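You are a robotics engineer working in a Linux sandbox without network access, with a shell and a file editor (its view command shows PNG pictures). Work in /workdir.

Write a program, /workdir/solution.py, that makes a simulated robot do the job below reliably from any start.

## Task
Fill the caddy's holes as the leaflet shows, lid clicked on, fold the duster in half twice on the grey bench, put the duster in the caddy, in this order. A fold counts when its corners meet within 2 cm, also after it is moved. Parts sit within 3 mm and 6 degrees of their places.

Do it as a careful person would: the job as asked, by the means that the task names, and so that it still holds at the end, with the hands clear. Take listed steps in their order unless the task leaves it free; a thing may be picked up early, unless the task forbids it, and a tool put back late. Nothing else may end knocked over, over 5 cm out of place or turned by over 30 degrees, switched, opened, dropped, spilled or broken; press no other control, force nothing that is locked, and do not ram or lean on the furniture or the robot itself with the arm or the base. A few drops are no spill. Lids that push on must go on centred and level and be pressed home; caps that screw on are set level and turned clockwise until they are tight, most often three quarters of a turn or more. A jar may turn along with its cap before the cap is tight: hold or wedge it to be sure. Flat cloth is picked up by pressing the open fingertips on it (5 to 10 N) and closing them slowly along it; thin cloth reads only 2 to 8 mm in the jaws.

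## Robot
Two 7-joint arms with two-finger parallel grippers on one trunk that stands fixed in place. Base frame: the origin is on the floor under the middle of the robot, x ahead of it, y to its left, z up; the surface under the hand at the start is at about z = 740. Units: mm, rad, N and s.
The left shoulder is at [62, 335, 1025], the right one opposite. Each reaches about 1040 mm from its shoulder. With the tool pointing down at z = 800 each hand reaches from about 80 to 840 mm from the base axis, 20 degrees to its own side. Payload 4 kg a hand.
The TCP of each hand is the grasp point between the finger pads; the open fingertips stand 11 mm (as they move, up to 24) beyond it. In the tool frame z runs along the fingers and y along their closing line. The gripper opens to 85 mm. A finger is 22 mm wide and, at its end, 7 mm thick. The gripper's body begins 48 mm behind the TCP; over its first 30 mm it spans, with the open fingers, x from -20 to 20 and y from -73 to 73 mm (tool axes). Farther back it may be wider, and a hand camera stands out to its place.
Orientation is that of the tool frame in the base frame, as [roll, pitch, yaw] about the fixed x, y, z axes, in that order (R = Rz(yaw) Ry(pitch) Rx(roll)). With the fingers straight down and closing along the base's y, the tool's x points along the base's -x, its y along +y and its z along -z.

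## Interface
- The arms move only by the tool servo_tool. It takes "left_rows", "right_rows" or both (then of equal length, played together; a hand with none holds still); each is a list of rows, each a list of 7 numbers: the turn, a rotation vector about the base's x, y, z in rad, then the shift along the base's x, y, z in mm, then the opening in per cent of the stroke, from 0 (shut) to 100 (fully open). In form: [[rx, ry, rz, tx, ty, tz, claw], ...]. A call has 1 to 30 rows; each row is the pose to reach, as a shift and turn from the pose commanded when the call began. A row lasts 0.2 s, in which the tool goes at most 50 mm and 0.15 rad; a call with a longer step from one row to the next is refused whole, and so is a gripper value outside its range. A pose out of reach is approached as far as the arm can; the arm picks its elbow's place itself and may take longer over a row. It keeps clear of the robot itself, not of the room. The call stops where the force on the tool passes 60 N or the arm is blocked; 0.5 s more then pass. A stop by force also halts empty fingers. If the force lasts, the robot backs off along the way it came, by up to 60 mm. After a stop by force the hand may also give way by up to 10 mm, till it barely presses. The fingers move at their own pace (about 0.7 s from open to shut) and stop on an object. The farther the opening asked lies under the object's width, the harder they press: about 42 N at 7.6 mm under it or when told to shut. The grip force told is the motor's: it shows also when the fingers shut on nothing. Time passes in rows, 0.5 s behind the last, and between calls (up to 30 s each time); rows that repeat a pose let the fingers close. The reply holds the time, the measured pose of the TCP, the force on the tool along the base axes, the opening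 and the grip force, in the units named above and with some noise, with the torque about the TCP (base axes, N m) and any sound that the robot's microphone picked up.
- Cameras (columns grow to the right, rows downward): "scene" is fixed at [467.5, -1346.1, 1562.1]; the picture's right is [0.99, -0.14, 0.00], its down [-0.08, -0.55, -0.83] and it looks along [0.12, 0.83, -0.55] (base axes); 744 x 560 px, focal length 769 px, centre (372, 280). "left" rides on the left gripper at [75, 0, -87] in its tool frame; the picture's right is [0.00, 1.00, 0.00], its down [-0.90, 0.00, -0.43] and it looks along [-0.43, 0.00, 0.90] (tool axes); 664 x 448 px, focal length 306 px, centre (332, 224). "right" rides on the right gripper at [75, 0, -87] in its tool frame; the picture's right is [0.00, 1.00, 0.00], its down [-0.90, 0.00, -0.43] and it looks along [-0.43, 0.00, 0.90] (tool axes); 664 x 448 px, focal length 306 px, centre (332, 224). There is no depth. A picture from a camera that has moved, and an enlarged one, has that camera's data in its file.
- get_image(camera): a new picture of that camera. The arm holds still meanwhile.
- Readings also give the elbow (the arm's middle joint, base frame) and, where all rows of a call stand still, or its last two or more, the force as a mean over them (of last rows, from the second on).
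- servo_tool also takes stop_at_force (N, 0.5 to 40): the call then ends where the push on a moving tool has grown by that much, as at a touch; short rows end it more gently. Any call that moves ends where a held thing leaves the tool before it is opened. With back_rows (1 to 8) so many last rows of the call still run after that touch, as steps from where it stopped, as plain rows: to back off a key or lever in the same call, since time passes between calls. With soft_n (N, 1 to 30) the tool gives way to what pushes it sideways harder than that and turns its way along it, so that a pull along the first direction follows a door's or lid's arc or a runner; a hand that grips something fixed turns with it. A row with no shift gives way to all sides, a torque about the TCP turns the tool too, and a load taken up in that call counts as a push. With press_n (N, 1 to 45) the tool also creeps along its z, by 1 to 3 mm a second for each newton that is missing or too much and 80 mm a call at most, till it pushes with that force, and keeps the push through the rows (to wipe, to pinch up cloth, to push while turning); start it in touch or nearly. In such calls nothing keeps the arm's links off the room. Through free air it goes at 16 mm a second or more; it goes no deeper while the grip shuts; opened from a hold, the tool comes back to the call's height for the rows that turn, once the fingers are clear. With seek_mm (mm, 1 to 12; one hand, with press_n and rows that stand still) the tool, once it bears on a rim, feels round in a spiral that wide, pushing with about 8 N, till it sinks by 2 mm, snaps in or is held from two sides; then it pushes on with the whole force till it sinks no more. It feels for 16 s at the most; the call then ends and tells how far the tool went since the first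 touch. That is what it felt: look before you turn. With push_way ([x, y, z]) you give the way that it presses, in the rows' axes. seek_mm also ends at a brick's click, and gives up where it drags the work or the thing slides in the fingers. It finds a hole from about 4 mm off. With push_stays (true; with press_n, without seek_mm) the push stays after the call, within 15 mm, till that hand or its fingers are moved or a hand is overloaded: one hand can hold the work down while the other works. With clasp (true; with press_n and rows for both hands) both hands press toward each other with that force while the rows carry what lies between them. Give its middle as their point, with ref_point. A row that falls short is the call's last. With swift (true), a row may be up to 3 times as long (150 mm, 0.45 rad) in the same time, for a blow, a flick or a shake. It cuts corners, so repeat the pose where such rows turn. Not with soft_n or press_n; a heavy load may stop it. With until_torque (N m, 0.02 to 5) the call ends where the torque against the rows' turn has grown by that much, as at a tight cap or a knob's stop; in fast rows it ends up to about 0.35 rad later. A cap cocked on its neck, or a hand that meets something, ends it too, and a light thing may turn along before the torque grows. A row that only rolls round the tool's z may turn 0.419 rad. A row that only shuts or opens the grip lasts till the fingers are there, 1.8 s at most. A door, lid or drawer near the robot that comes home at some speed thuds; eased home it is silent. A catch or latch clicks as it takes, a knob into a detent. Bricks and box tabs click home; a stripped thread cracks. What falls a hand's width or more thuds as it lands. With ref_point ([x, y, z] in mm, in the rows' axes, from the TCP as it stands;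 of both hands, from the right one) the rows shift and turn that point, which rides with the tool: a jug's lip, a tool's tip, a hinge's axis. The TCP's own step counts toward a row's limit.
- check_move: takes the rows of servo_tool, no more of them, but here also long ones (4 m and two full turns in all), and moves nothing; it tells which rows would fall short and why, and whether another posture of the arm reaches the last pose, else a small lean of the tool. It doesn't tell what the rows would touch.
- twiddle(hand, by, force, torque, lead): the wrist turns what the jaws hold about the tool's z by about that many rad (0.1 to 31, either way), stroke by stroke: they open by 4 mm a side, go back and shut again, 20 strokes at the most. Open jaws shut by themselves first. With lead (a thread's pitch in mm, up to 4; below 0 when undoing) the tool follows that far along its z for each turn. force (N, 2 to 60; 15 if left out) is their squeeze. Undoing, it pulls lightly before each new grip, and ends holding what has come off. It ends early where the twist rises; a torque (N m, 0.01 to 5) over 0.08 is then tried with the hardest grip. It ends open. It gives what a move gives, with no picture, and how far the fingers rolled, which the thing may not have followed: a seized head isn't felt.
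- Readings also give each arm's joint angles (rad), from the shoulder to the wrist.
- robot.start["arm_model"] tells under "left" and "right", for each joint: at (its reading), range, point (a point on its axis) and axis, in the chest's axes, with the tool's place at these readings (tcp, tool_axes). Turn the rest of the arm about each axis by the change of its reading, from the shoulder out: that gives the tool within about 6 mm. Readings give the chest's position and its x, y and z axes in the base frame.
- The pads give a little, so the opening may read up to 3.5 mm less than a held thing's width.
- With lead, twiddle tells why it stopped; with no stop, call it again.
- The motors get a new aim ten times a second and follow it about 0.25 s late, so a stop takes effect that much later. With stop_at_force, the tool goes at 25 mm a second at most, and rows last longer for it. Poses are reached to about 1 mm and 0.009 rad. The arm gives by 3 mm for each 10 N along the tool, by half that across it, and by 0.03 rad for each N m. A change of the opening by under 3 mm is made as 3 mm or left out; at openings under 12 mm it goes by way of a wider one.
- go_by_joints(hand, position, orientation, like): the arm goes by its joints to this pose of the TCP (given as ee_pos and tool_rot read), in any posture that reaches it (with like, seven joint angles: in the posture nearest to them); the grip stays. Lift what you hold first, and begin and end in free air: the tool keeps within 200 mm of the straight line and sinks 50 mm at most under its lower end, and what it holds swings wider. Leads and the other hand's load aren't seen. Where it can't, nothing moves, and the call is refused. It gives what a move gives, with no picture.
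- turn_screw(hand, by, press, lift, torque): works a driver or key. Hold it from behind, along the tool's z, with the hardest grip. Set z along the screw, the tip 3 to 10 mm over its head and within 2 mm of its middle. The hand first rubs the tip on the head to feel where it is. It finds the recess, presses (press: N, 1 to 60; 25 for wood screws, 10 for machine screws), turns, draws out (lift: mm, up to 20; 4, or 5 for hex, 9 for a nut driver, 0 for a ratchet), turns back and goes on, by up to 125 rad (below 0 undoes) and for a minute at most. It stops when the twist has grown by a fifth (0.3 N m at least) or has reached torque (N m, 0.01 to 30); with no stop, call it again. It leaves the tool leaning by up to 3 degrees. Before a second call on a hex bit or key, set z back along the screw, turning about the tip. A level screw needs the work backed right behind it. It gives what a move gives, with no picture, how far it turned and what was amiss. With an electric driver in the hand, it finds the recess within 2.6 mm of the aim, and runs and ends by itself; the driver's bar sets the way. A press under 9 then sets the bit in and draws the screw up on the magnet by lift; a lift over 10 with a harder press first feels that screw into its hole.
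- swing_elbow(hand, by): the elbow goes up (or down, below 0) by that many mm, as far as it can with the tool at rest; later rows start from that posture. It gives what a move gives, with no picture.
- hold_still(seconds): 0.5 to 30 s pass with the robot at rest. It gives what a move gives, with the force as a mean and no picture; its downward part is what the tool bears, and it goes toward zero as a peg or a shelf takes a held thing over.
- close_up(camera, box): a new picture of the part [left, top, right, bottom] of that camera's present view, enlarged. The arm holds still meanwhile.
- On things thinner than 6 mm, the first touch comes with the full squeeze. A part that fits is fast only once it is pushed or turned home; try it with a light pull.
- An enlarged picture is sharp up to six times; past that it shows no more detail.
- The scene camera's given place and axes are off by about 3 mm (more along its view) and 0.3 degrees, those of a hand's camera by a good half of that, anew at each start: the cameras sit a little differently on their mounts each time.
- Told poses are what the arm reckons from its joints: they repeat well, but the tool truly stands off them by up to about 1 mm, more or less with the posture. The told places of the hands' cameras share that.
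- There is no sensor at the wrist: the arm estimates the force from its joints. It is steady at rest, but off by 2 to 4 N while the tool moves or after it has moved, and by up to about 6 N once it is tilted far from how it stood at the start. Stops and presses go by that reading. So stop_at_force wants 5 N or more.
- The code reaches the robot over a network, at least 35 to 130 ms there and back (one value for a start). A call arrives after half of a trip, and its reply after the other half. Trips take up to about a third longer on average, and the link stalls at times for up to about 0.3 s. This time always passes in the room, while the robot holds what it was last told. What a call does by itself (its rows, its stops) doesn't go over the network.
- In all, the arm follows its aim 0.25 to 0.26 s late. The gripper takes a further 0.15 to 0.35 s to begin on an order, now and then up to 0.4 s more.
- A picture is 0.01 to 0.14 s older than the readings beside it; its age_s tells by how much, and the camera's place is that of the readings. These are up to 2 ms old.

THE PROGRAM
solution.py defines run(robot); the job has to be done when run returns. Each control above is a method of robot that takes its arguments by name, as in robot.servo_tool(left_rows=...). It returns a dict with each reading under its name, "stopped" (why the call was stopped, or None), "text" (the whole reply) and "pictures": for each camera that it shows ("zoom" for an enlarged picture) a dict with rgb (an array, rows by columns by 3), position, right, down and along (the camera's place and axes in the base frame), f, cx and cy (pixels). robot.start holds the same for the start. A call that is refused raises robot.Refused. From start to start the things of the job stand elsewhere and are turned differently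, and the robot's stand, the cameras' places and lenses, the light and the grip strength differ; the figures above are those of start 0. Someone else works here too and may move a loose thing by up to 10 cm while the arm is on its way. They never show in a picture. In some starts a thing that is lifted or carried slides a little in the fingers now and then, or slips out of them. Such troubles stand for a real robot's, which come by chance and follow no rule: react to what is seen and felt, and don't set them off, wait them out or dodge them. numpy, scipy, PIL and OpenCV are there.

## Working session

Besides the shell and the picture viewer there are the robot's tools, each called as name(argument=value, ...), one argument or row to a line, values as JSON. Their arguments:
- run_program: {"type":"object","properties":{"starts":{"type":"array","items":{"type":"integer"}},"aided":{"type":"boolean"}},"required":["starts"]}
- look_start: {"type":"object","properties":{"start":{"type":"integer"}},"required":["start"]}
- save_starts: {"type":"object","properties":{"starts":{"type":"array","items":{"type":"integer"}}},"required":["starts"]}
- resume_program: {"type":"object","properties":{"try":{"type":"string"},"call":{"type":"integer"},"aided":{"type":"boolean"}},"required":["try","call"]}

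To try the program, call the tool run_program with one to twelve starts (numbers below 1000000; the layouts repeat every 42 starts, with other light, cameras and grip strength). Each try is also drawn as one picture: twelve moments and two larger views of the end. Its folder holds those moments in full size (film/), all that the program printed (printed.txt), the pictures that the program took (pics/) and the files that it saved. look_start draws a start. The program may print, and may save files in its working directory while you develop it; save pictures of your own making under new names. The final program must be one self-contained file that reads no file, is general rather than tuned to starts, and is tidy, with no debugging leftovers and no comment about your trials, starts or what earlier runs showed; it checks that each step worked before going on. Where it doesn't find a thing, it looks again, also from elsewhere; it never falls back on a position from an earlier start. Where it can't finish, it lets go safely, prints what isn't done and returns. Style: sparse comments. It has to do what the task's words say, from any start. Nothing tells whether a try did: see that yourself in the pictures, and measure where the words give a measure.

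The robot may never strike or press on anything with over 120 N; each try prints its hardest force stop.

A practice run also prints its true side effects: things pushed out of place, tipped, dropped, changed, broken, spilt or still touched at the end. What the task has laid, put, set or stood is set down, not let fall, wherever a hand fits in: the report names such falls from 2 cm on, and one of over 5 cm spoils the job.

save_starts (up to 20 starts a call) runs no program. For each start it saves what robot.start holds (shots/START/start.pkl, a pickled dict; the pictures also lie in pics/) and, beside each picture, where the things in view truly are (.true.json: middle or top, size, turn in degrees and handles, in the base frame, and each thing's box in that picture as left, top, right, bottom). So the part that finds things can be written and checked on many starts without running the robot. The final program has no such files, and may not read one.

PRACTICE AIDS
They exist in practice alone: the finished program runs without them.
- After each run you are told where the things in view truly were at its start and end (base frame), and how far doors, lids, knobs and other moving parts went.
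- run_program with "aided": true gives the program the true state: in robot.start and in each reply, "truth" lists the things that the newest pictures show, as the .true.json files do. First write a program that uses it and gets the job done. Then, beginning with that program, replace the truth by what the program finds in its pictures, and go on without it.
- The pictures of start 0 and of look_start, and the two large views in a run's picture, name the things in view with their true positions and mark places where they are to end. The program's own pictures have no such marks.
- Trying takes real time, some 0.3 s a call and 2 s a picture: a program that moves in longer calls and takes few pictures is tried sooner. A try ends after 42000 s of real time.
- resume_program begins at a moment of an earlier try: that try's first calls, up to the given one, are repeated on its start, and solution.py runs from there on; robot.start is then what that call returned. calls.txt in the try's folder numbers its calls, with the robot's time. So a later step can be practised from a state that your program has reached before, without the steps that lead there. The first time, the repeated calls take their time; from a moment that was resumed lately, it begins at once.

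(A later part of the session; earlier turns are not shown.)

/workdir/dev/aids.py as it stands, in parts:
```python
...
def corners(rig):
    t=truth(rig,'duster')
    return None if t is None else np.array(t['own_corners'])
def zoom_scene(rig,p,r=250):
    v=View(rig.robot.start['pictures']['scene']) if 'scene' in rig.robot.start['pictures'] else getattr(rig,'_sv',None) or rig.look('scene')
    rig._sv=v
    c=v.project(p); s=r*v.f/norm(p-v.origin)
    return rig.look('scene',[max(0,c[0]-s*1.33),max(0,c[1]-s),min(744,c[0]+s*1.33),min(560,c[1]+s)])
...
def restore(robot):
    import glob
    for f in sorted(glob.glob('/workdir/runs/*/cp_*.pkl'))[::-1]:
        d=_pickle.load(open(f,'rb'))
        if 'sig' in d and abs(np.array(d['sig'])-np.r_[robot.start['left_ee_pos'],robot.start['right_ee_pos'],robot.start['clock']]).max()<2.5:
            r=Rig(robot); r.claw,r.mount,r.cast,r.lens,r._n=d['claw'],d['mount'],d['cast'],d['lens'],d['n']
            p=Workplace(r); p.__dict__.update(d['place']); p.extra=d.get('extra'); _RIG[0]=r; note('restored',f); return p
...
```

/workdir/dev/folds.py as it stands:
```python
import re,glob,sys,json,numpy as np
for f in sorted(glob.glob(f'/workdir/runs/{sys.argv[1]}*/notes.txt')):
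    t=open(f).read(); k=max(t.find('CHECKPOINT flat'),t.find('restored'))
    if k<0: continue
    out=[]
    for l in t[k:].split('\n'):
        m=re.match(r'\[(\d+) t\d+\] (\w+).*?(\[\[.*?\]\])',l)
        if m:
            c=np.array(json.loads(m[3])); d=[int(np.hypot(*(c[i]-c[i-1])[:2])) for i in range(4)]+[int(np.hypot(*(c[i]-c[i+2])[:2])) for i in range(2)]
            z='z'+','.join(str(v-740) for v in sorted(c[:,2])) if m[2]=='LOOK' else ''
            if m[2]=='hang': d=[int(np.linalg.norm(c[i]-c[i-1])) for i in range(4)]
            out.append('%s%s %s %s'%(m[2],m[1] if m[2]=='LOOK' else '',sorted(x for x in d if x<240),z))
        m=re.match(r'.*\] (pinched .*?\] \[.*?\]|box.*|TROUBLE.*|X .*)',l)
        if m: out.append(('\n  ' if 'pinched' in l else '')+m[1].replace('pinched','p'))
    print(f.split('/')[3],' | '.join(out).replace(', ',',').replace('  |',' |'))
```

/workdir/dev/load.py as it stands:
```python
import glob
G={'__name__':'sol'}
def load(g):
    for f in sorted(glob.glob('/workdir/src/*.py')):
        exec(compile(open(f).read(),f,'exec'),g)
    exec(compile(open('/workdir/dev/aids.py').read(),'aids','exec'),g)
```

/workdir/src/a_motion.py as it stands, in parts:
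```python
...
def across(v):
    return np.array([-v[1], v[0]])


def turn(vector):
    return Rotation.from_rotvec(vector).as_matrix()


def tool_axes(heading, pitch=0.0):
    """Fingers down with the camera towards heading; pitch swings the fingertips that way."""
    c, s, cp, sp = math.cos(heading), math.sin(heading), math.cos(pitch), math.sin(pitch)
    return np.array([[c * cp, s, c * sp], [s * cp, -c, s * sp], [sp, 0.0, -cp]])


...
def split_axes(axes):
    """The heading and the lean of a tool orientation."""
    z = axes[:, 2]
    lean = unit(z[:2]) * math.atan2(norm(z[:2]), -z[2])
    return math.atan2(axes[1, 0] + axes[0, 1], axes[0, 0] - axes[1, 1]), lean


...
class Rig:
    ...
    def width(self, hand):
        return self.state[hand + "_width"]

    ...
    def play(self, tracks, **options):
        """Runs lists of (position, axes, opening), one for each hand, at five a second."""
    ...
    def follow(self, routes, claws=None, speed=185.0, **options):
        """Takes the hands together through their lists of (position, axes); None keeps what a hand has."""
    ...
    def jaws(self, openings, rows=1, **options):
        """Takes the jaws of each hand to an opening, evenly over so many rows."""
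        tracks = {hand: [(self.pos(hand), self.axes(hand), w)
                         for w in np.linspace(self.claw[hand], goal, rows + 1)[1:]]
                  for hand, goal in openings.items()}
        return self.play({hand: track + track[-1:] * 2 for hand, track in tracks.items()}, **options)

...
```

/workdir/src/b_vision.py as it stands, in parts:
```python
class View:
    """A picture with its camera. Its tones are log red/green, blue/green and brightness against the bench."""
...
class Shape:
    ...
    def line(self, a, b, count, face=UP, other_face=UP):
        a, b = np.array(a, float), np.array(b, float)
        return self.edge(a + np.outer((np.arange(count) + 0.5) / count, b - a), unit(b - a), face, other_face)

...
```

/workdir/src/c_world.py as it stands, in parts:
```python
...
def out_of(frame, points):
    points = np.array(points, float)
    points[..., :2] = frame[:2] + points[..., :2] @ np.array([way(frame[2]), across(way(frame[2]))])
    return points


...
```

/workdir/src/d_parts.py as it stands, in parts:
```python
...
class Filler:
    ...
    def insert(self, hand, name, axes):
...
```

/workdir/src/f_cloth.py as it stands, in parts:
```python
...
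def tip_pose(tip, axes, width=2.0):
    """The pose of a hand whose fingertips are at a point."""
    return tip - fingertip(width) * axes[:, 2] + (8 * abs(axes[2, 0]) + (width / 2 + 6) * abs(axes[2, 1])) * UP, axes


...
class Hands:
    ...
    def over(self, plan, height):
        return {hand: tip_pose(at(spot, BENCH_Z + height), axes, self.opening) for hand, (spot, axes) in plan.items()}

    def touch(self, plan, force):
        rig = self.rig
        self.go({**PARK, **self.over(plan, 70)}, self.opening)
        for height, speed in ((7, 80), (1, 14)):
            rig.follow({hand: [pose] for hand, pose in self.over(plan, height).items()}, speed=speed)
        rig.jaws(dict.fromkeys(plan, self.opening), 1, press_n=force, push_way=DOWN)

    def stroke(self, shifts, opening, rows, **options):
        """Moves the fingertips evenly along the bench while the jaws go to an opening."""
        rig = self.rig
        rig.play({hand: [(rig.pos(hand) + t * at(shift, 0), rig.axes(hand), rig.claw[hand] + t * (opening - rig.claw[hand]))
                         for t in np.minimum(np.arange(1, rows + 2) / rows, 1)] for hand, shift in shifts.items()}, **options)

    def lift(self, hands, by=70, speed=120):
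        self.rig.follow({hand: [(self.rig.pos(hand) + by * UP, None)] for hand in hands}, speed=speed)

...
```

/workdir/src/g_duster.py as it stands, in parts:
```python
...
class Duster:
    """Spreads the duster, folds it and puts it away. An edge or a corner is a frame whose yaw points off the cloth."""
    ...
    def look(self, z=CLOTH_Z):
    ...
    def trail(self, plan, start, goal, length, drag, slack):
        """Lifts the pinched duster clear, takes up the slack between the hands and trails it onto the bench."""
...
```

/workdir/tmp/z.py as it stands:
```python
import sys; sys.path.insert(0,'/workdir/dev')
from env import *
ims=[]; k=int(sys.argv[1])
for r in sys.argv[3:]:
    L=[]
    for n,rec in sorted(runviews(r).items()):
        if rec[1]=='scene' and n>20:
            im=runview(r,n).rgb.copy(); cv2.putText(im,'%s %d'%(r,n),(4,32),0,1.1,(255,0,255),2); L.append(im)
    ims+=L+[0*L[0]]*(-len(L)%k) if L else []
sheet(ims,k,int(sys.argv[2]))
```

View /workdir/tmp/a.png

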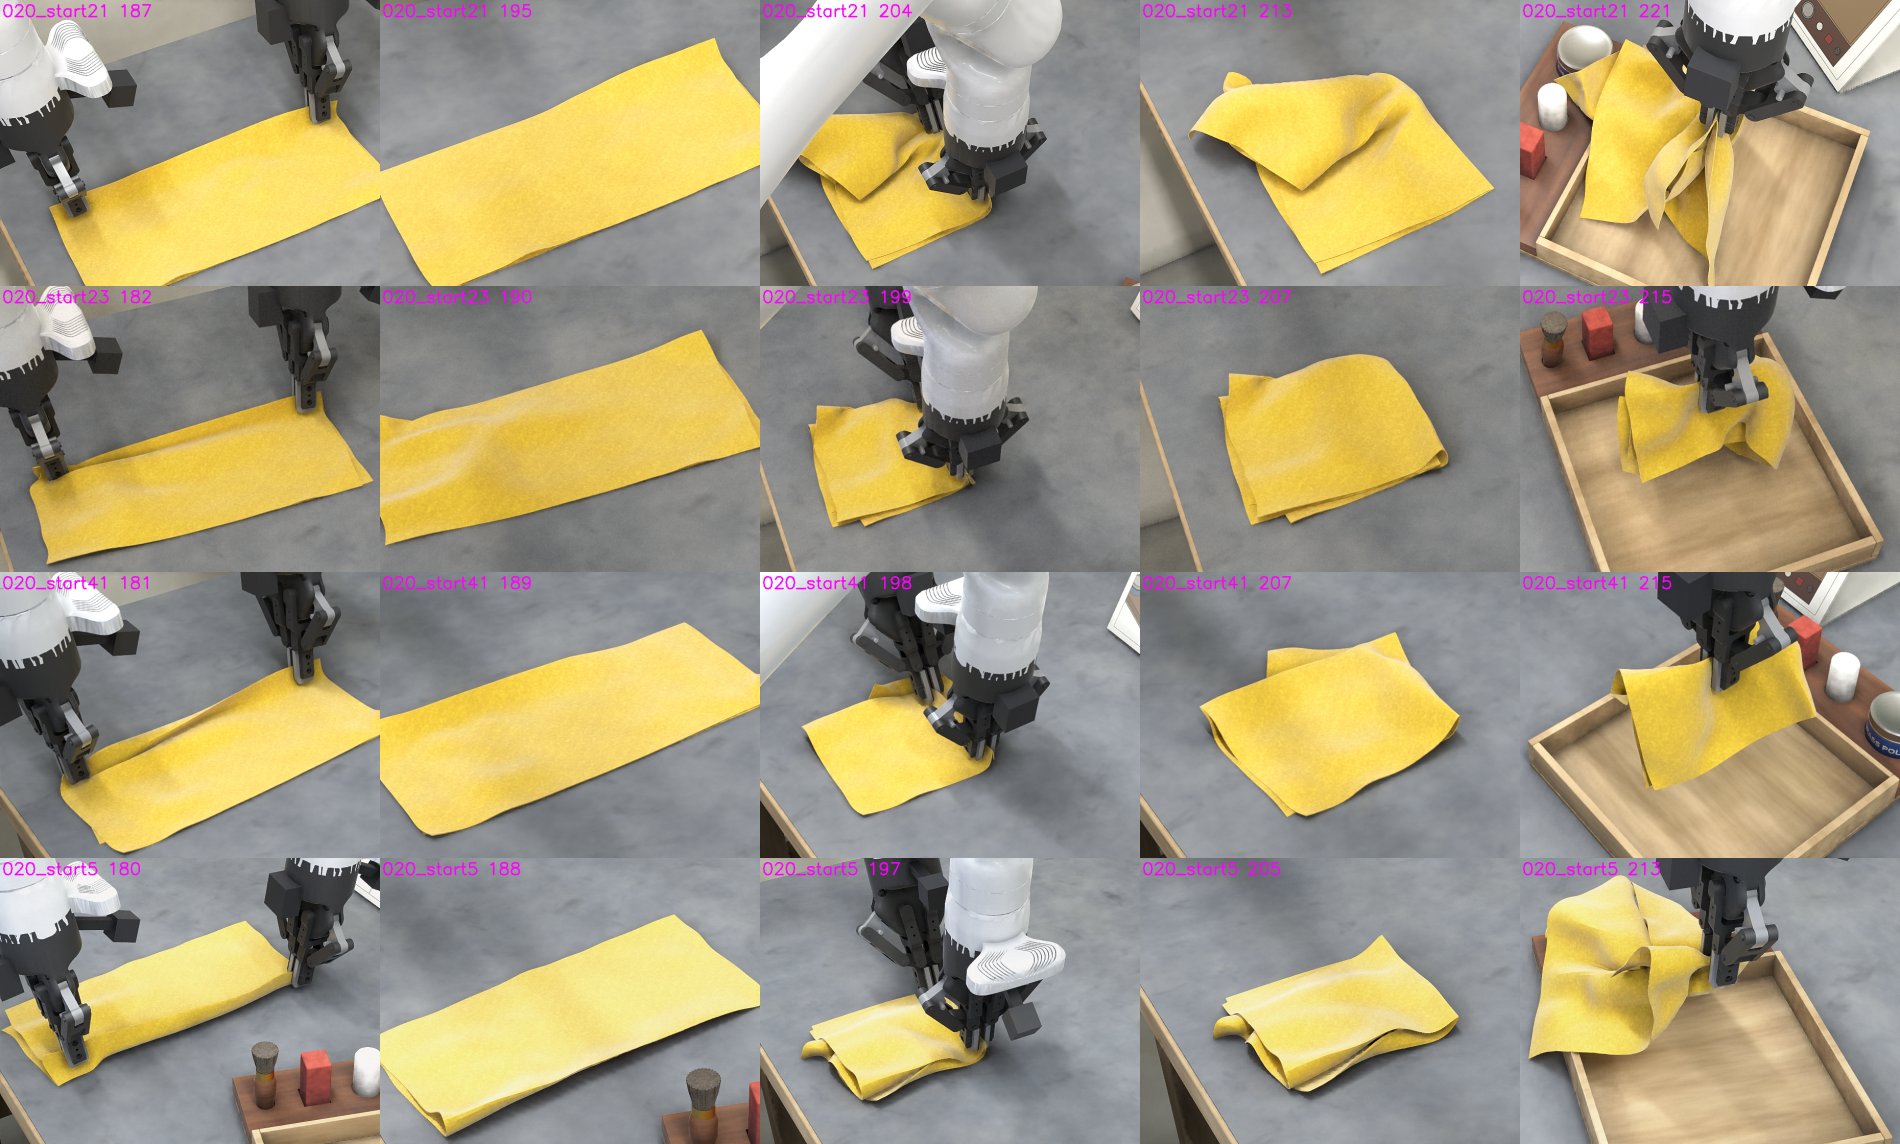

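```bash
cd /workdir
cp solution.py tmp/stub_full.py
cat > solution.py <<'E'
import os; os.environ['OPENBLAS_NUM_THREADS']='1'
import sys; sys.path.insert(0,'/workdir/dev')
import load; load.load(globals())
def scoop(d,hand,edge,out,depth,opening,tilt,force=8):
    h,rig=d.hands,d.rig
    h.opening=opening
    spot=at(edge+(opening/2-depth)*way(out),out+math.pi/2)
    _,plan=h.plan({hand:spot},{hand:spot})
    spot,axes=plan[hand]
    axes=turn(at(tilt*across(way(out)),0))@axes
    plan={hand:(spot,axes)}
    h.touch(plan,force)
    for w in (opening/2,0):
        h.stroke({hand:-opening/4*way(out)},w,6,press_n=force,push_way=DOWN)
        zoom_scene(rig,at(edge-20*way(out),755),45)
    w=rig.width(hand)
    h.lift(plan,35,50); zoom_scene(rig,at(edge-20*way(out),770),55)
    print(depth,opening,tilt,w,rig.width(hand))
    h.lift(plan,-31,50); rig.jaws({hand:25},2); h.lift(plan); zoom_scene(rig,at(edge-20*way(out),755),70)
def run(robot):
    place=restore(robot); d=Duster(place); d.middle,line=place.extra
    a=line[2]+math.pi/2; a+=math.pi*(math.cos(a)<0)
    scoop(d,'left',line[:2]-156*way(a)+[0,-50],a+math.pi,32,44,0.04)
    scoop(d,'left',line[:2]+156*way(a)+[0,-50],a,47,60,0.08)
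E
grep "CHECKPOINT" runs/020_start21/notes.txt; tail -3 runs/020_start21/calls.txt | cut -c1-150; sed -n 194,197p runs/020_start21/calls.txt | cut -c1-100
```

```text
[117 t188] CHECKPOINT filled
[178 t321] CHECKPOINT flat
[195 t354] CHECKPOINT once
[213 t394] CHECKPOINT twice
224 429.1 s servo_tool
225 430.5 s servo_tool
226 430.7 s get_image
194 354.5 s close_up
195 354.6 s close_up
196 359.4 s servo_tool
197 361.1 s servo_tool
```

resume_program(
  try="020_start21",
  call=195,
  aided=true,
)

```text
start 21: the program ran to its end; ended at 393 s after 29 calls; force stops 0; side effects: none; picture: runs/021_start21/film.png
truly, at the start (base frame, mm): wooden caddy middle [560.0, -427.0, 757.0], turned -147.0 degrees; blue polish can middle [440.0, 119.0, 761.0], turned -165.0 degrees; white lime stick middle [455.0, -145.0, 768.0], turned 70.0 degrees; red rouge bar middle [416.0, -15.0, 771.0], turned 55.0 degrees; dabbing brush middle [384.0, -122.0, 781.0], turned -94.0 degrees; can lid middle [436.0, 245.0, 745.0], turned -158.0 degrees; duster middle [651.0, 141.0, 760.0], its own corners [[682.0, 242.0, 741.0], [663.0, 145.0, 741.0], [612.0, 3.0, 741.0], [648.0, 116.0, 756.0]], 19% lying open; grey bench top [675.0, -180.0, 740.0], turned -90.0 degrees; caddy top [583.0, -462.0, 746.0], turned -147.0 degrees
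truly, at the end (base frame, mm): wooden caddy middle [560.0, -427.0, 757.0], turned -147.0 degrees; blue polish can middle [561.0, -292.0, 767.0], turned 139.0 degrees; white lime stick middle [505.0, -328.0, 774.0], turned 73.0 degrees; red rouge bar middle [463.0, -357.0, 777.0], turned 33.0 degrees; dabbing brush middle [423.0, -382.0, 788.0], turned -91.0 degrees; can lid middle [561.0, -292.0, 786.0], turned -169.0 degrees; duster middle [514.0, 145.0, 743.0], its own corners [[364.0, 76.0, 753.0], [651.0, 74.0, 758.0], [647.0, 87.0, 757.0], [371.0, 73.0, 741.0]], 49% lying open; grey bench top [675.0, -180.0, 740.0], turned -90.0 degrees; caddy top [583.0, -463.0, 746.0], turned -147.0 degrees; leaflet middle [883.0, -241.0, 873.0], turned -98.0 degrees
32 44 0.04 2.3 2.3
47 60 0.08 2.1 2.1
```

```bash
cd /workdir; python3 tmp/z.py 4 470 021_start21
```

```text
(no output)
```

View /workdir/tmp/a.png

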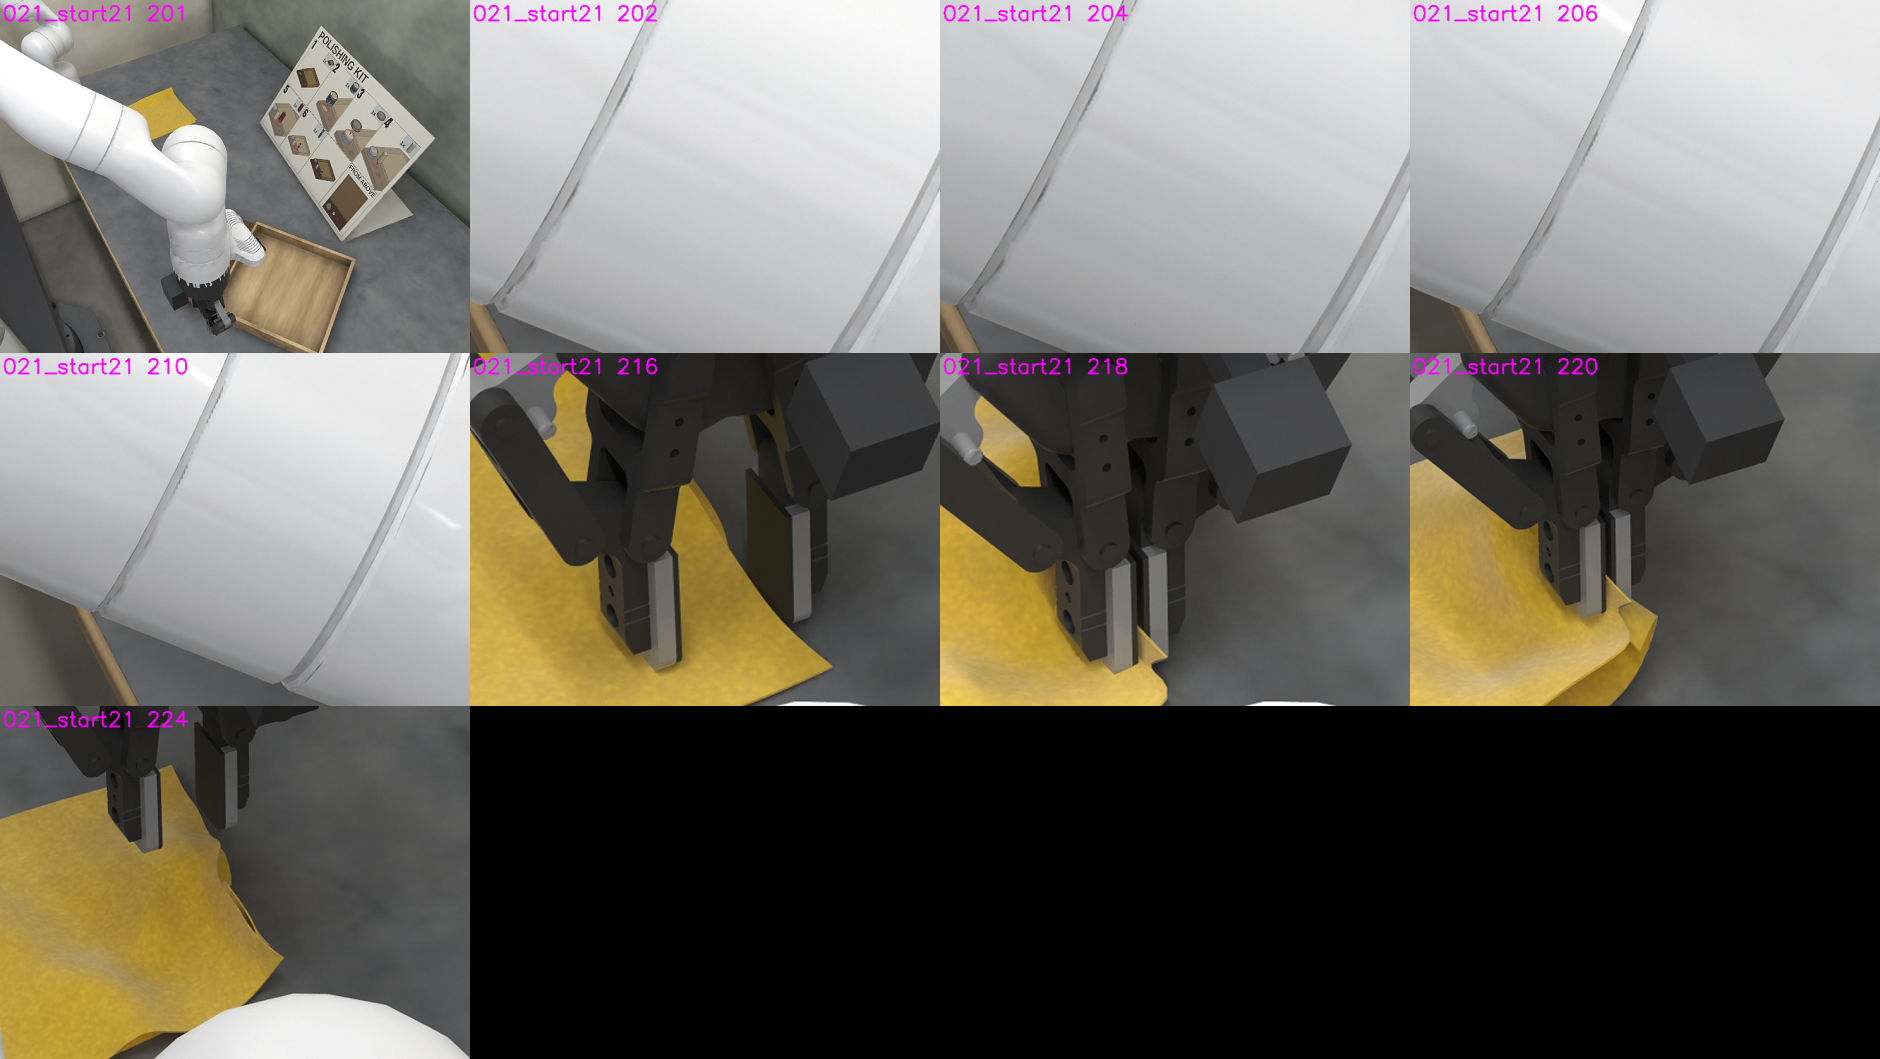

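```bash
cd /workdir && grep "servo_tool" runs/021_start21/trace.txt | sed -e 's/ J\[[^]]*\]//' -e "s/{.*}//" | cut -c1-200 | sed -n '4,20p'
```

```text
199 t363.0 (619s) servo_tool  l [372.8 105.7 762.7] hd-90 lean[ 2. -0.] w45.2 F[-0.7  0.9  7.9]  C[[364, 79, 742], [675, 79, 741], [680, 84, 741], [366, 80, 741]] 
200 t365.1 (627s) servo_tool  l [383.2 105.1 765.3] hd-90 lean[ 3. -0.] w22.1 F[-1.4  0.5  6.8]  C[[378, 95, 761], [673, 78, 741], [679, 84, 741], [372, 78, 740]] 
203 t367.4 (639s) servo_tool  l [393.5 105.  765.5] hd-90 lean[ 2. -0.] w2.3 F[-1.8  1.   8.7]  C[[394, 93, 765], [671, 77, 741], [678, 84, 741], [379, 86, 741]] 
205 t369.0 (645s) servo_tool  l [394.9 105.6 797.6] hd-90 lean[ 2. -0.] w2.3 F[ 0.5  0.6 -0.4]  C[[396, 93, 797], [670, 77, 741], [678, 84, 742], [373, 78, 741]] 
207 t371.1 (653s) servo_tool  l [394.8 106.2 766.4] hd-90 lean[ 2. -0.] w2.1 F[-1.1 -0.5  2.1]  C[[395, 94, 766], [670, 77, 741], [678, 84, 742], [373, 74, 741]] 
208 t373.3 (660s) servo_tool  l [394.7 106.2 766.4] hd-90 lean[ 2. -0.] w25.2 F[-1.1 -1.1  0.7]  C[[394, 89, 780], [670, 77, 741], [678, 84, 742], [372, 73, 741]] 
209 t374.5 (663s) servo_tool  l [394.5 105.3 836.5] hd-90 lean[ 3. -0.] w25.2 F[0.8 1.7 0.3]  C[[365, 76, 753], [670, 77, 741], [678, 84, 742], [372, 73, 741]] 
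211 t376.9 (665s) servo_tool  l [659.6 106.4 831.3] hd-90 lean[-5.  0.] w60.1 F[ 0.5  1.8 -0.6] r [ 384.9 -510.   950.6] hd-0 lean[ 0. -0.] w60.1 F[ 1.  -0.1  0.4] J[-0.3  0.3  0.2  1.9 -0.1  1.   0.6
212 t378.4 (666s) servo_tool  l [659.7 106.4 769.2] hd-90 lean[-4. -0.] w60.1 F[-0.7  1.1  0.1]  C[[365, 76, 753], [670, 77, 741], [678, 84, 742], [372, 73, 741]] 
213 t379.6 (668s) servo_tool  l [659.2 106.1 762.4] hd-90 lean[-5. -0.] w60.1 F[-0.3  0.5  0.9]  C[[365, 76, 753], [670, 77, 741], [678, 84, 742], [372, 73, 741]] 
214 t380.9 (670s) servo_tool  l [660.9 106.2 760.8] hd-90 lean[-4. -0.] w60.8 F[1.7 2.4 6. ]  C[[365, 76, 753], [670, 77, 741], [678, 84, 741], [372, 73, 741]] 
215 t382.9 (676s) servo_tool  l [649.1 105.9 764.6] hd-90 lean[-3.  0.] w30.4 F[5.1 1.8 6.8]  C[[365, 76, 753], [666, 77, 741], [663, 85, 741], [372, 73, 741]] 
217 t385.1 (687s) servo_tool  l [631.  105.7 765.6] hd-90 lean[-4.  0.] w2.1 F[1.9 1.  6.6]  C[[364, 76, 753], [631, 83, 756], [629, 85, 741], [371, 73, 741]] 
219 t386.6 (693s) servo_tool  l [629.2 105.7 795.2] hd-90 lean[-5.  0.] w2.1 F[ 0.3 -0.6  0.1]  C[[364, 76, 753], [629, 83, 785], [633, 88, 760], [371, 73, 741]] 
221 t388.2 (700s) servo_tool  l [629.6 105.7 767.2] hd-90 lean[-5.  0.] w2.1 F[-0.3  1.2  6.5]  C[[364, 76, 753], [629, 83, 758], [638, 88, 741], [371, 73, 741]] 
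222 t391.4 (710s) servo_tool  l [629.4 105.6 768.1] hd-90 lean[-5.  0.] w24.7 F[0.5 0.1 0.6]  C[[364, 76, 753], [646, 85, 754], [638, 86, 743], [371, 73, 741]] 
223 t392.6 (712s) servo_tool  l [629.1 106.  833.9] hd-90 lean[-4.  0.] w24.7 F[ 0.3  0.5 -0.4]  C[[364, 76, 753], [651, 74, 758], [647, 87, 757], [371, 73, 741]] 
```

```bash
cd /workdir && cat >> dev/aids.py <<'E'
def expno():
    n=int(open('/workdir/tmp/exp').read()); open('/workdir/tmp/exp','w').write(str(n+1)); return n
E
echo 0 > tmp/exp
cat > solution.py <<'E'
import os; os.environ['OPENBLAS_NUM_THREADS']='1'
import sys; sys.path.insert(0,'/workdir/dev')
import load; load.load(globals())
PARK['right']=(np.array([170.,-760,950]),tool_axes(-0.8))
def run(robot):
    place=restore(robot); d=Duster(place); d.middle,line=place.extra; h,rig=d.hands,d.rig
    rig._sv=View(__import__('pickle').load(open('/workdir/shots/21/start.pkl','rb'))['pictures']['scene'])
    Z=lambda r=100:zoom_scene(rig,at(line,770),r)
    e=expno()
    def pinch(u,v,opening,force,rows):
        h.opening=opening
        spot=at(out_of(line,(u,v)),line[2]); _,plan=h.plan({'left':spot},{'left':spot})
        h.touch(plan,force); rig.jaws({'left':0},rows,press_n=force,push_way=DOWN); return plan
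    if e==0:
        plan=pinch(60,0,84,8,12); Z(); print(rig.width('left'),corners(rig).astype(int).tolist())
        for k in (30,30,40):
            h.lift(plan,k,50); Z(); print(rig.width('left'),corners(rig).astype(int).tolist())
    else:
        for v,f,rows in ((0,30,12),(-90,3,26),(90,16,2)):
            plan=pinch(-54,v,66,f,rows); w=rig.width('left'); h.lift(plan,25,50); Z(); print(f,w,rig.width('left'))
            h.lift(plan,-23,50); h.stroke({'left':np.zeros(2)},66,8,press_n=5,push_way=DOWN); h.lift(plan)
        Z()
E
```

```text
(no output)
```

resume_program(
  try="020_start21",
  call=195,
  aided=true,
)

```text
start 21: the program ran to its end; ended at 374 s after 12 calls; force stops 0; side effects: pk cloth is still touched; picture: runs/022_start21/film.png
truly, at the start (base frame, mm): wooden caddy middle [560.0, -427.0, 757.0], turned -147.0 degrees; blue polish can middle [440.0, 119.0, 761.0], turned -165.0 degrees; white lime stick middle [455.0, -145.0, 768.0], turned 70.0 degrees; red rouge bar middle [416.0, -15.0, 771.0], turned 55.0 degrees; dabbing brush middle [384.0, -122.0, 781.0], turned -94.0 degrees; can lid middle [436.0, 245.0, 745.0], turned -158.0 degrees; duster middle [651.0, 141.0, 760.0], its own corners [[682.0, 242.0, 741.0], [663.0, 145.0, 741.0], [612.0, 3.0, 741.0], [648.0, 116.0, 756.0]], 19% lying open; grey bench top [675.0, -180.0, 740.0], turned -90.0 degrees; caddy top [583.0, -462.0, 746.0], turned -147.0 degrees
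truly, at the end (base frame, mm): wooden caddy middle [560.0, -427.0, 757.0], turned -147.0 degrees; blue polish can middle [561.0, -292.0, 767.0], turned 139.0 degrees; white lime stick middle [505.0, -328.0, 774.0], turned 73.0 degrees; red rouge bar middle [463.0, -357.0, 777.0], turned 33.0 degrees; dabbing brush middle [423.0, -382.0, 788.0], turned -91.0 degrees; can lid middle [561.0, -292.0, 786.0], turned -169.0 degrees; duster middle [522.0, 171.0, 788.0], its own corners [[449.0, 103.0, 742.0], [619.0, 135.0, 741.0], [624.0, 140.0, 741.0], [447.0, 106.0, 741.0]], 24% lying open; grey bench top [675.0, -180.0, 740.0], turned -90.0 degrees; caddy top [583.0, -463.0, 746.0], turned -147.0 degrees
3.6 [[387, 98, 742], [668, 118, 741], [672, 123, 741], [388, 97, 741]]
3.6 [[392, 100, 742], [662, 121, 741], [667, 127, 741], [392, 99, 741]]
3.6 [[407, 104, 742], [650, 126, 741], [655, 131, 741], [408, 103, 741]]
3.6 [[448, 103, 742], [619, 135, 741], [624, 140, 741], [447, 106, 741]]
```

resume_program(
  try="020_start21",
  call=195,
  aided=true,
)

```text
start 21: the program ran to its end; ended at 478 s after 31 calls; force stops 0; side effects: none; picture: runs/023_start21/film.png
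truly, at the start (base frame, mm): wooden caddy middle [560.0, -427.0, 757.0], turned -147.0 degrees; blue polish can middle [440.0, 119.0, 761.0], turned -165.0 degrees; white lime stick middle [455.0, -145.0, 768.0], turned 70.0 degrees; red rouge bar middle [416.0, -15.0, 771.0], turned 55.0 degrees; dabbing brush middle [384.0, -122.0, 781.0], turned -94.0 degrees; can lid middle [436.0, 245.0, 745.0], turned -158.0 degrees; duster middle [651.0, 141.0, 760.0], its own corners [[682.0, 242.0, 741.0], [663.0, 145.0, 741.0], [612.0, 3.0, 741.0], [648.0, 116.0, 756.0]], 19% lying open; grey bench top [675.0, -180.0, 740.0], turned -90.0 degrees; caddy top [583.0, -462.0, 746.0], turned -147.0 degrees
truly, at the end (base frame, mm): wooden caddy middle [560.0, -427.0, 757.0], turned -147.0 degrees; blue polish can middle [561.0, -292.0, 767.0], turned 139.0 degrees; white lime stick middle [505.0, -328.0, 774.0], turned 73.0 degrees; red rouge bar middle [463.0, -357.0, 777.0], turned 33.0 degrees; dabbing brush middle [423.0, -382.0, 788.0], turned -91.0 degrees; can lid middle [561.0, -292.0, 786.0], turned -169.0 degrees; duster middle [522.0, 138.0, 743.0], its own corners [[380.0, 57.0, 741.0], [661.0, 69.0, 741.0], [681.0, 76.0, 750.0], [390.0, 55.0, 741.0]], 49% lying open; grey bench top [675.0, -180.0, 740.0], turned -90.0 degrees; caddy top [583.0, -463.0, 746.0], turned -147.0 degrees
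30 75.9 60.8
3 2.3 2.3
16 6.0 2.1
```

```bash
cd /workdir; python3 tmp/z.py 4 480 022_start21 023_start21
```

```text
(no output)
```

View /workdir/tmp/a.png

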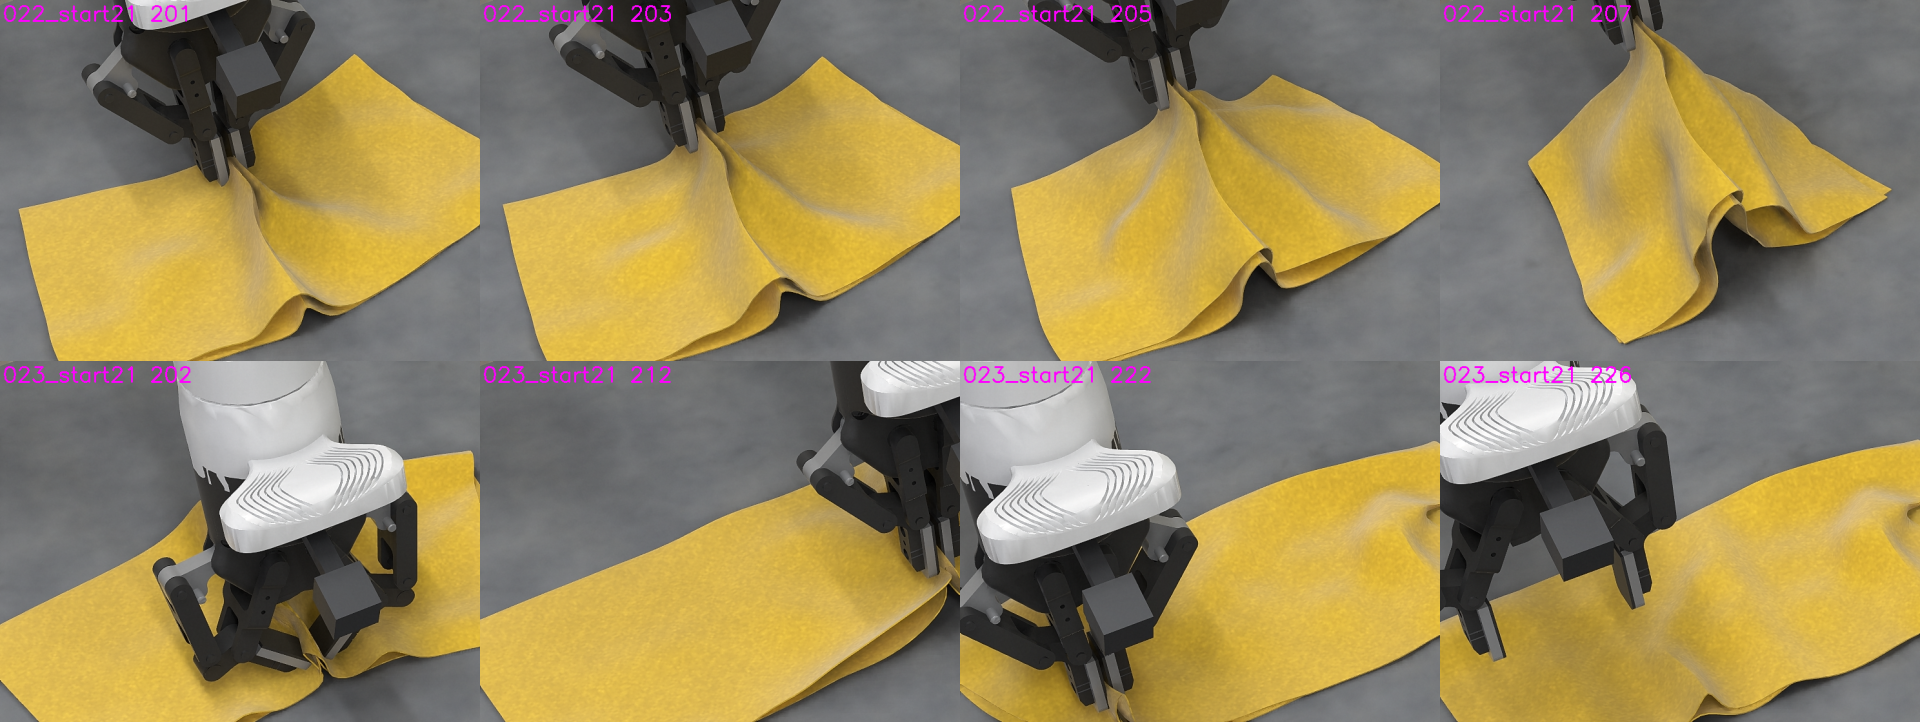

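```bash
cd /workdir
echo 0 > tmp/exp
cat > solution.py <<'E'
import os; os.environ['OPENBLAS_NUM_THREADS']='1'
import sys; sys.path.insert(0,'/workdir/dev')
import load; load.load(globals())
def run(robot):
    place=restore(robot); d=Duster(place); d.middle,line=place.extra; h,rig=d.hands,d.rig
    rig._sv=View(__import__('pickle').load(open('/workdir/shots/21/start.pkl','rb'))['pictures']['scene'])
    def Z(p,r=110):
        zoom_scene(rig,p,r); print(rig.width('left'),rig.width('right'),corners(rig).astype(int).tolist())
    e=expno(); away=(np.array([170.,-760,950]),tool_axes(-0.8))
    h.opening=84; hd=line[2]
    O=out_of(line,(62,0)); N=out_of(line,(-58,0))
    def pose(xy,z,head,pitch,w=3): return tip_pose(at(xy,740+z),tool_axes(head,pitch),w)
    if e==0:
        PARK['right']=away
        plan={'left':(at(O,hd+math.pi),tool_axes(hd+math.pi,0.3))}
        h.touch(plan,7); rig.jaws({'left':0},12,press_n=7,push_way=DOWN)
        rig.follow({'left':[pose(line,100,hd+math.pi,0.3),pose(line,230,hd+math.pi,0.1)]},speed=100); Z(at(line,870),130)
        rig.follow({'left':[pose(line,230,0,-0.3)]},speed=100); Z(at(line,870),130)
        rig.follow({'left':[pose(line[:2]+[0,y],z,0,-0.3) for y,z in ((-130,200),(-60,160),(80,25),(110,4))]},speed=100); Z(at(line,750))
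    else:
        plan={'left':(at(O,hd),tool_axes(hd,-0.35))}
        B=lambda z,w:pose(N+18*way(hd),z,hd+math.pi,-0.6,w)
        h.go({**h.over(plan,70),'right':pose(N-30*way(hd),70,hd+math.pi,-0.6,70)},84)
        for z,sp in ((7,80),(1,14)): rig.follow({'left':[h.over(plan,z)['left']]},speed=sp)
        rig.jaws({'left':84},1,press_n=7,push_way=DOWN); rig.jaws({'left':0},12,press_n=7,push_way=DOWN)
        h.lift(plan,60,50)
        rig.follow({'right':[B(50,70),B(5,70)]},{'right':70},60); rig.look('right')
        rig.play({'right':[(*B(5,w),w) for w in list(np.linspace(70,0,9))+[0,0]]}); rig.look('right'); print(rig.width('left'),rig.width('right'))
        plan={k:(at(h.tip(k),split_axes(rig.axes(k))[0]),None) for k in HANDS}
        start=at((plan['left'][0]+plan['right'][0])/2,hd-math.pi/2); goal=start+[50,0,0]
        d.trail(plan,start,goal,HALF,45,15)
        rig.jaws(dict.fromkeys(HANDS, 14), 1)
        rig.follow({hand: [(rig.pos(hand) + at(u * way(goal[2]), z), None) for u, z in ((10, 14), (50, 14), (55, 70))] for hand in HANDS},dict.fromkeys(HANDS, 30), 60)
        h.go({'right':away},85); Z(at(line,750))
E
```

```text
(no output)
```

resume_program(
  try="020_start21",
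  call=195,
  aided=true,
)

```text
start 21: the program ran to its end; ended at 384 s after 11 calls; force stops 0; side effects: pk cloth is still touched; picture: runs/024_start21/film.png
truly, at the start (base frame, mm): wooden caddy middle [560.0, -427.0, 757.0], turned -147.0 degrees; blue polish can middle [440.0, 119.0, 761.0], turned -165.0 degrees; white lime stick middle [455.0, -145.0, 768.0], turned 70.0 degrees; red rouge bar middle [416.0, -15.0, 771.0], turned 55.0 degrees; dabbing brush middle [384.0, -122.0, 781.0], turned -94.0 degrees; can lid middle [436.0, 245.0, 745.0], turned -158.0 degrees; duster middle [651.0, 141.0, 760.0], its own corners [[682.0, 242.0, 741.0], [663.0, 145.0, 741.0], [612.0, 3.0, 741.0], [648.0, 116.0, 756.0]], 19% lying open; grey bench top [675.0, -180.0, 740.0], turned -90.0 degrees; caddy top [583.0, -462.0, 746.0], turned -147.0 degrees
truly, at the end (base frame, mm): wooden caddy middle [560.0, -427.0, 757.0], turned -147.0 degrees; blue polish can middle [561.0, -292.0, 767.0], turned 139.0 degrees; white lime stick middle [505.0, -328.0, 774.0], turned 73.0 degrees; red rouge bar middle [463.0, -357.0, 777.0], turned 33.0 degrees; dabbing brush middle [423.0, -382.0, 788.0], turned -91.0 degrees; can lid middle [561.0, -292.0, 786.0], turned -169.0 degrees; duster middle [544.0, 203.0, 747.0], its own corners [[568.0, 104.0, 742.0], [577.0, 123.0, 741.0], [563.0, 113.0, 741.0], [548.0, 98.0, 744.0]], 23% lying open; grey bench top [675.0, -180.0, 740.0], turned -90.0 degrees; caddy top [583.0, -463.0, 746.0], turned -147.0 degrees
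3.6 84.8 [[494, 93, 813], [538, 97, 813], [527, 89, 802], [486, 95, 803]]
3.6 84.8 [[561, 128, 798], [559, 161, 798], [553, 153, 790], [538, 124, 791]]
3.6 84.8 [[568, 104, 742], [577, 123, 741], [563, 113, 741], [548, 98, 744]]
```

resume_program(
  try="020_start21",
  call=195,
  aided=true,
)

```text
start 21: the program ran to its end; ended at 402 s after 17 calls; force stops 0; side effects: none; picture: runs/025_start21/film.png
truly, at the start (base frame, mm): wooden caddy middle [560.0, -427.0, 757.0], turned -147.0 degrees; blue polish can middle [440.0, 119.0, 761.0], turned -165.0 degrees; white lime stick middle [455.0, -145.0, 768.0], turned 70.0 degrees; red rouge bar middle [416.0, -15.0, 771.0], turned 55.0 degrees; dabbing brush middle [384.0, -122.0, 781.0], turned -94.0 degrees; can lid middle [436.0, 245.0, 745.0], turned -158.0 degrees; duster middle [651.0, 141.0, 760.0], its own corners [[682.0, 242.0, 741.0], [663.0, 145.0, 741.0], [612.0, 3.0, 741.0], [648.0, 116.0, 756.0]], 19% lying open; grey bench top [675.0, -180.0, 740.0], turned -90.0 degrees; caddy top [583.0, -462.0, 746.0], turned -147.0 degrees
truly, at the end (base frame, mm): wooden caddy middle [560.0, -427.0, 757.0], turned -147.0 degrees; blue polish can middle [561.0, -292.0, 767.0], turned 139.0 degrees; white lime stick middle [505.0, -328.0, 774.0], turned 73.0 degrees; red rouge bar middle [463.0, -357.0, 777.0], turned 33.0 degrees; dabbing brush middle [423.0, -382.0, 788.0], turned -91.0 degrees; can lid middle [561.0, -292.0, 786.0], turned -169.0 degrees; duster middle [542.0, 161.0, 746.0], its own corners [[485.0, 81.0, 742.0], [493.0, 88.0, 741.0], [491.0, 75.0, 742.0], [439.0, 119.0, 743.0]], 27% lying open; grey bench top [675.0, -180.0, 740.0], turned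 -90.0 degrees; caddy top [583.0, -463.0, 746.0], turned -147.0 degrees
3.6 4.4
29.6 85.3 [[485, 81, 742], [493, 88, 741], [491, 75, 742], [439, 119, 743]]
```

```bash
cd /workdir; sed -i "s/if rec\[1\]=='scene' and n>20/if rec[1] in os.environ.get('CAM','scene') and n>20/" tmp/z.py; CAM=scene,right python3 tmp/z.py 3 520 024_start21 025_start21
```

```text
(no output)
```

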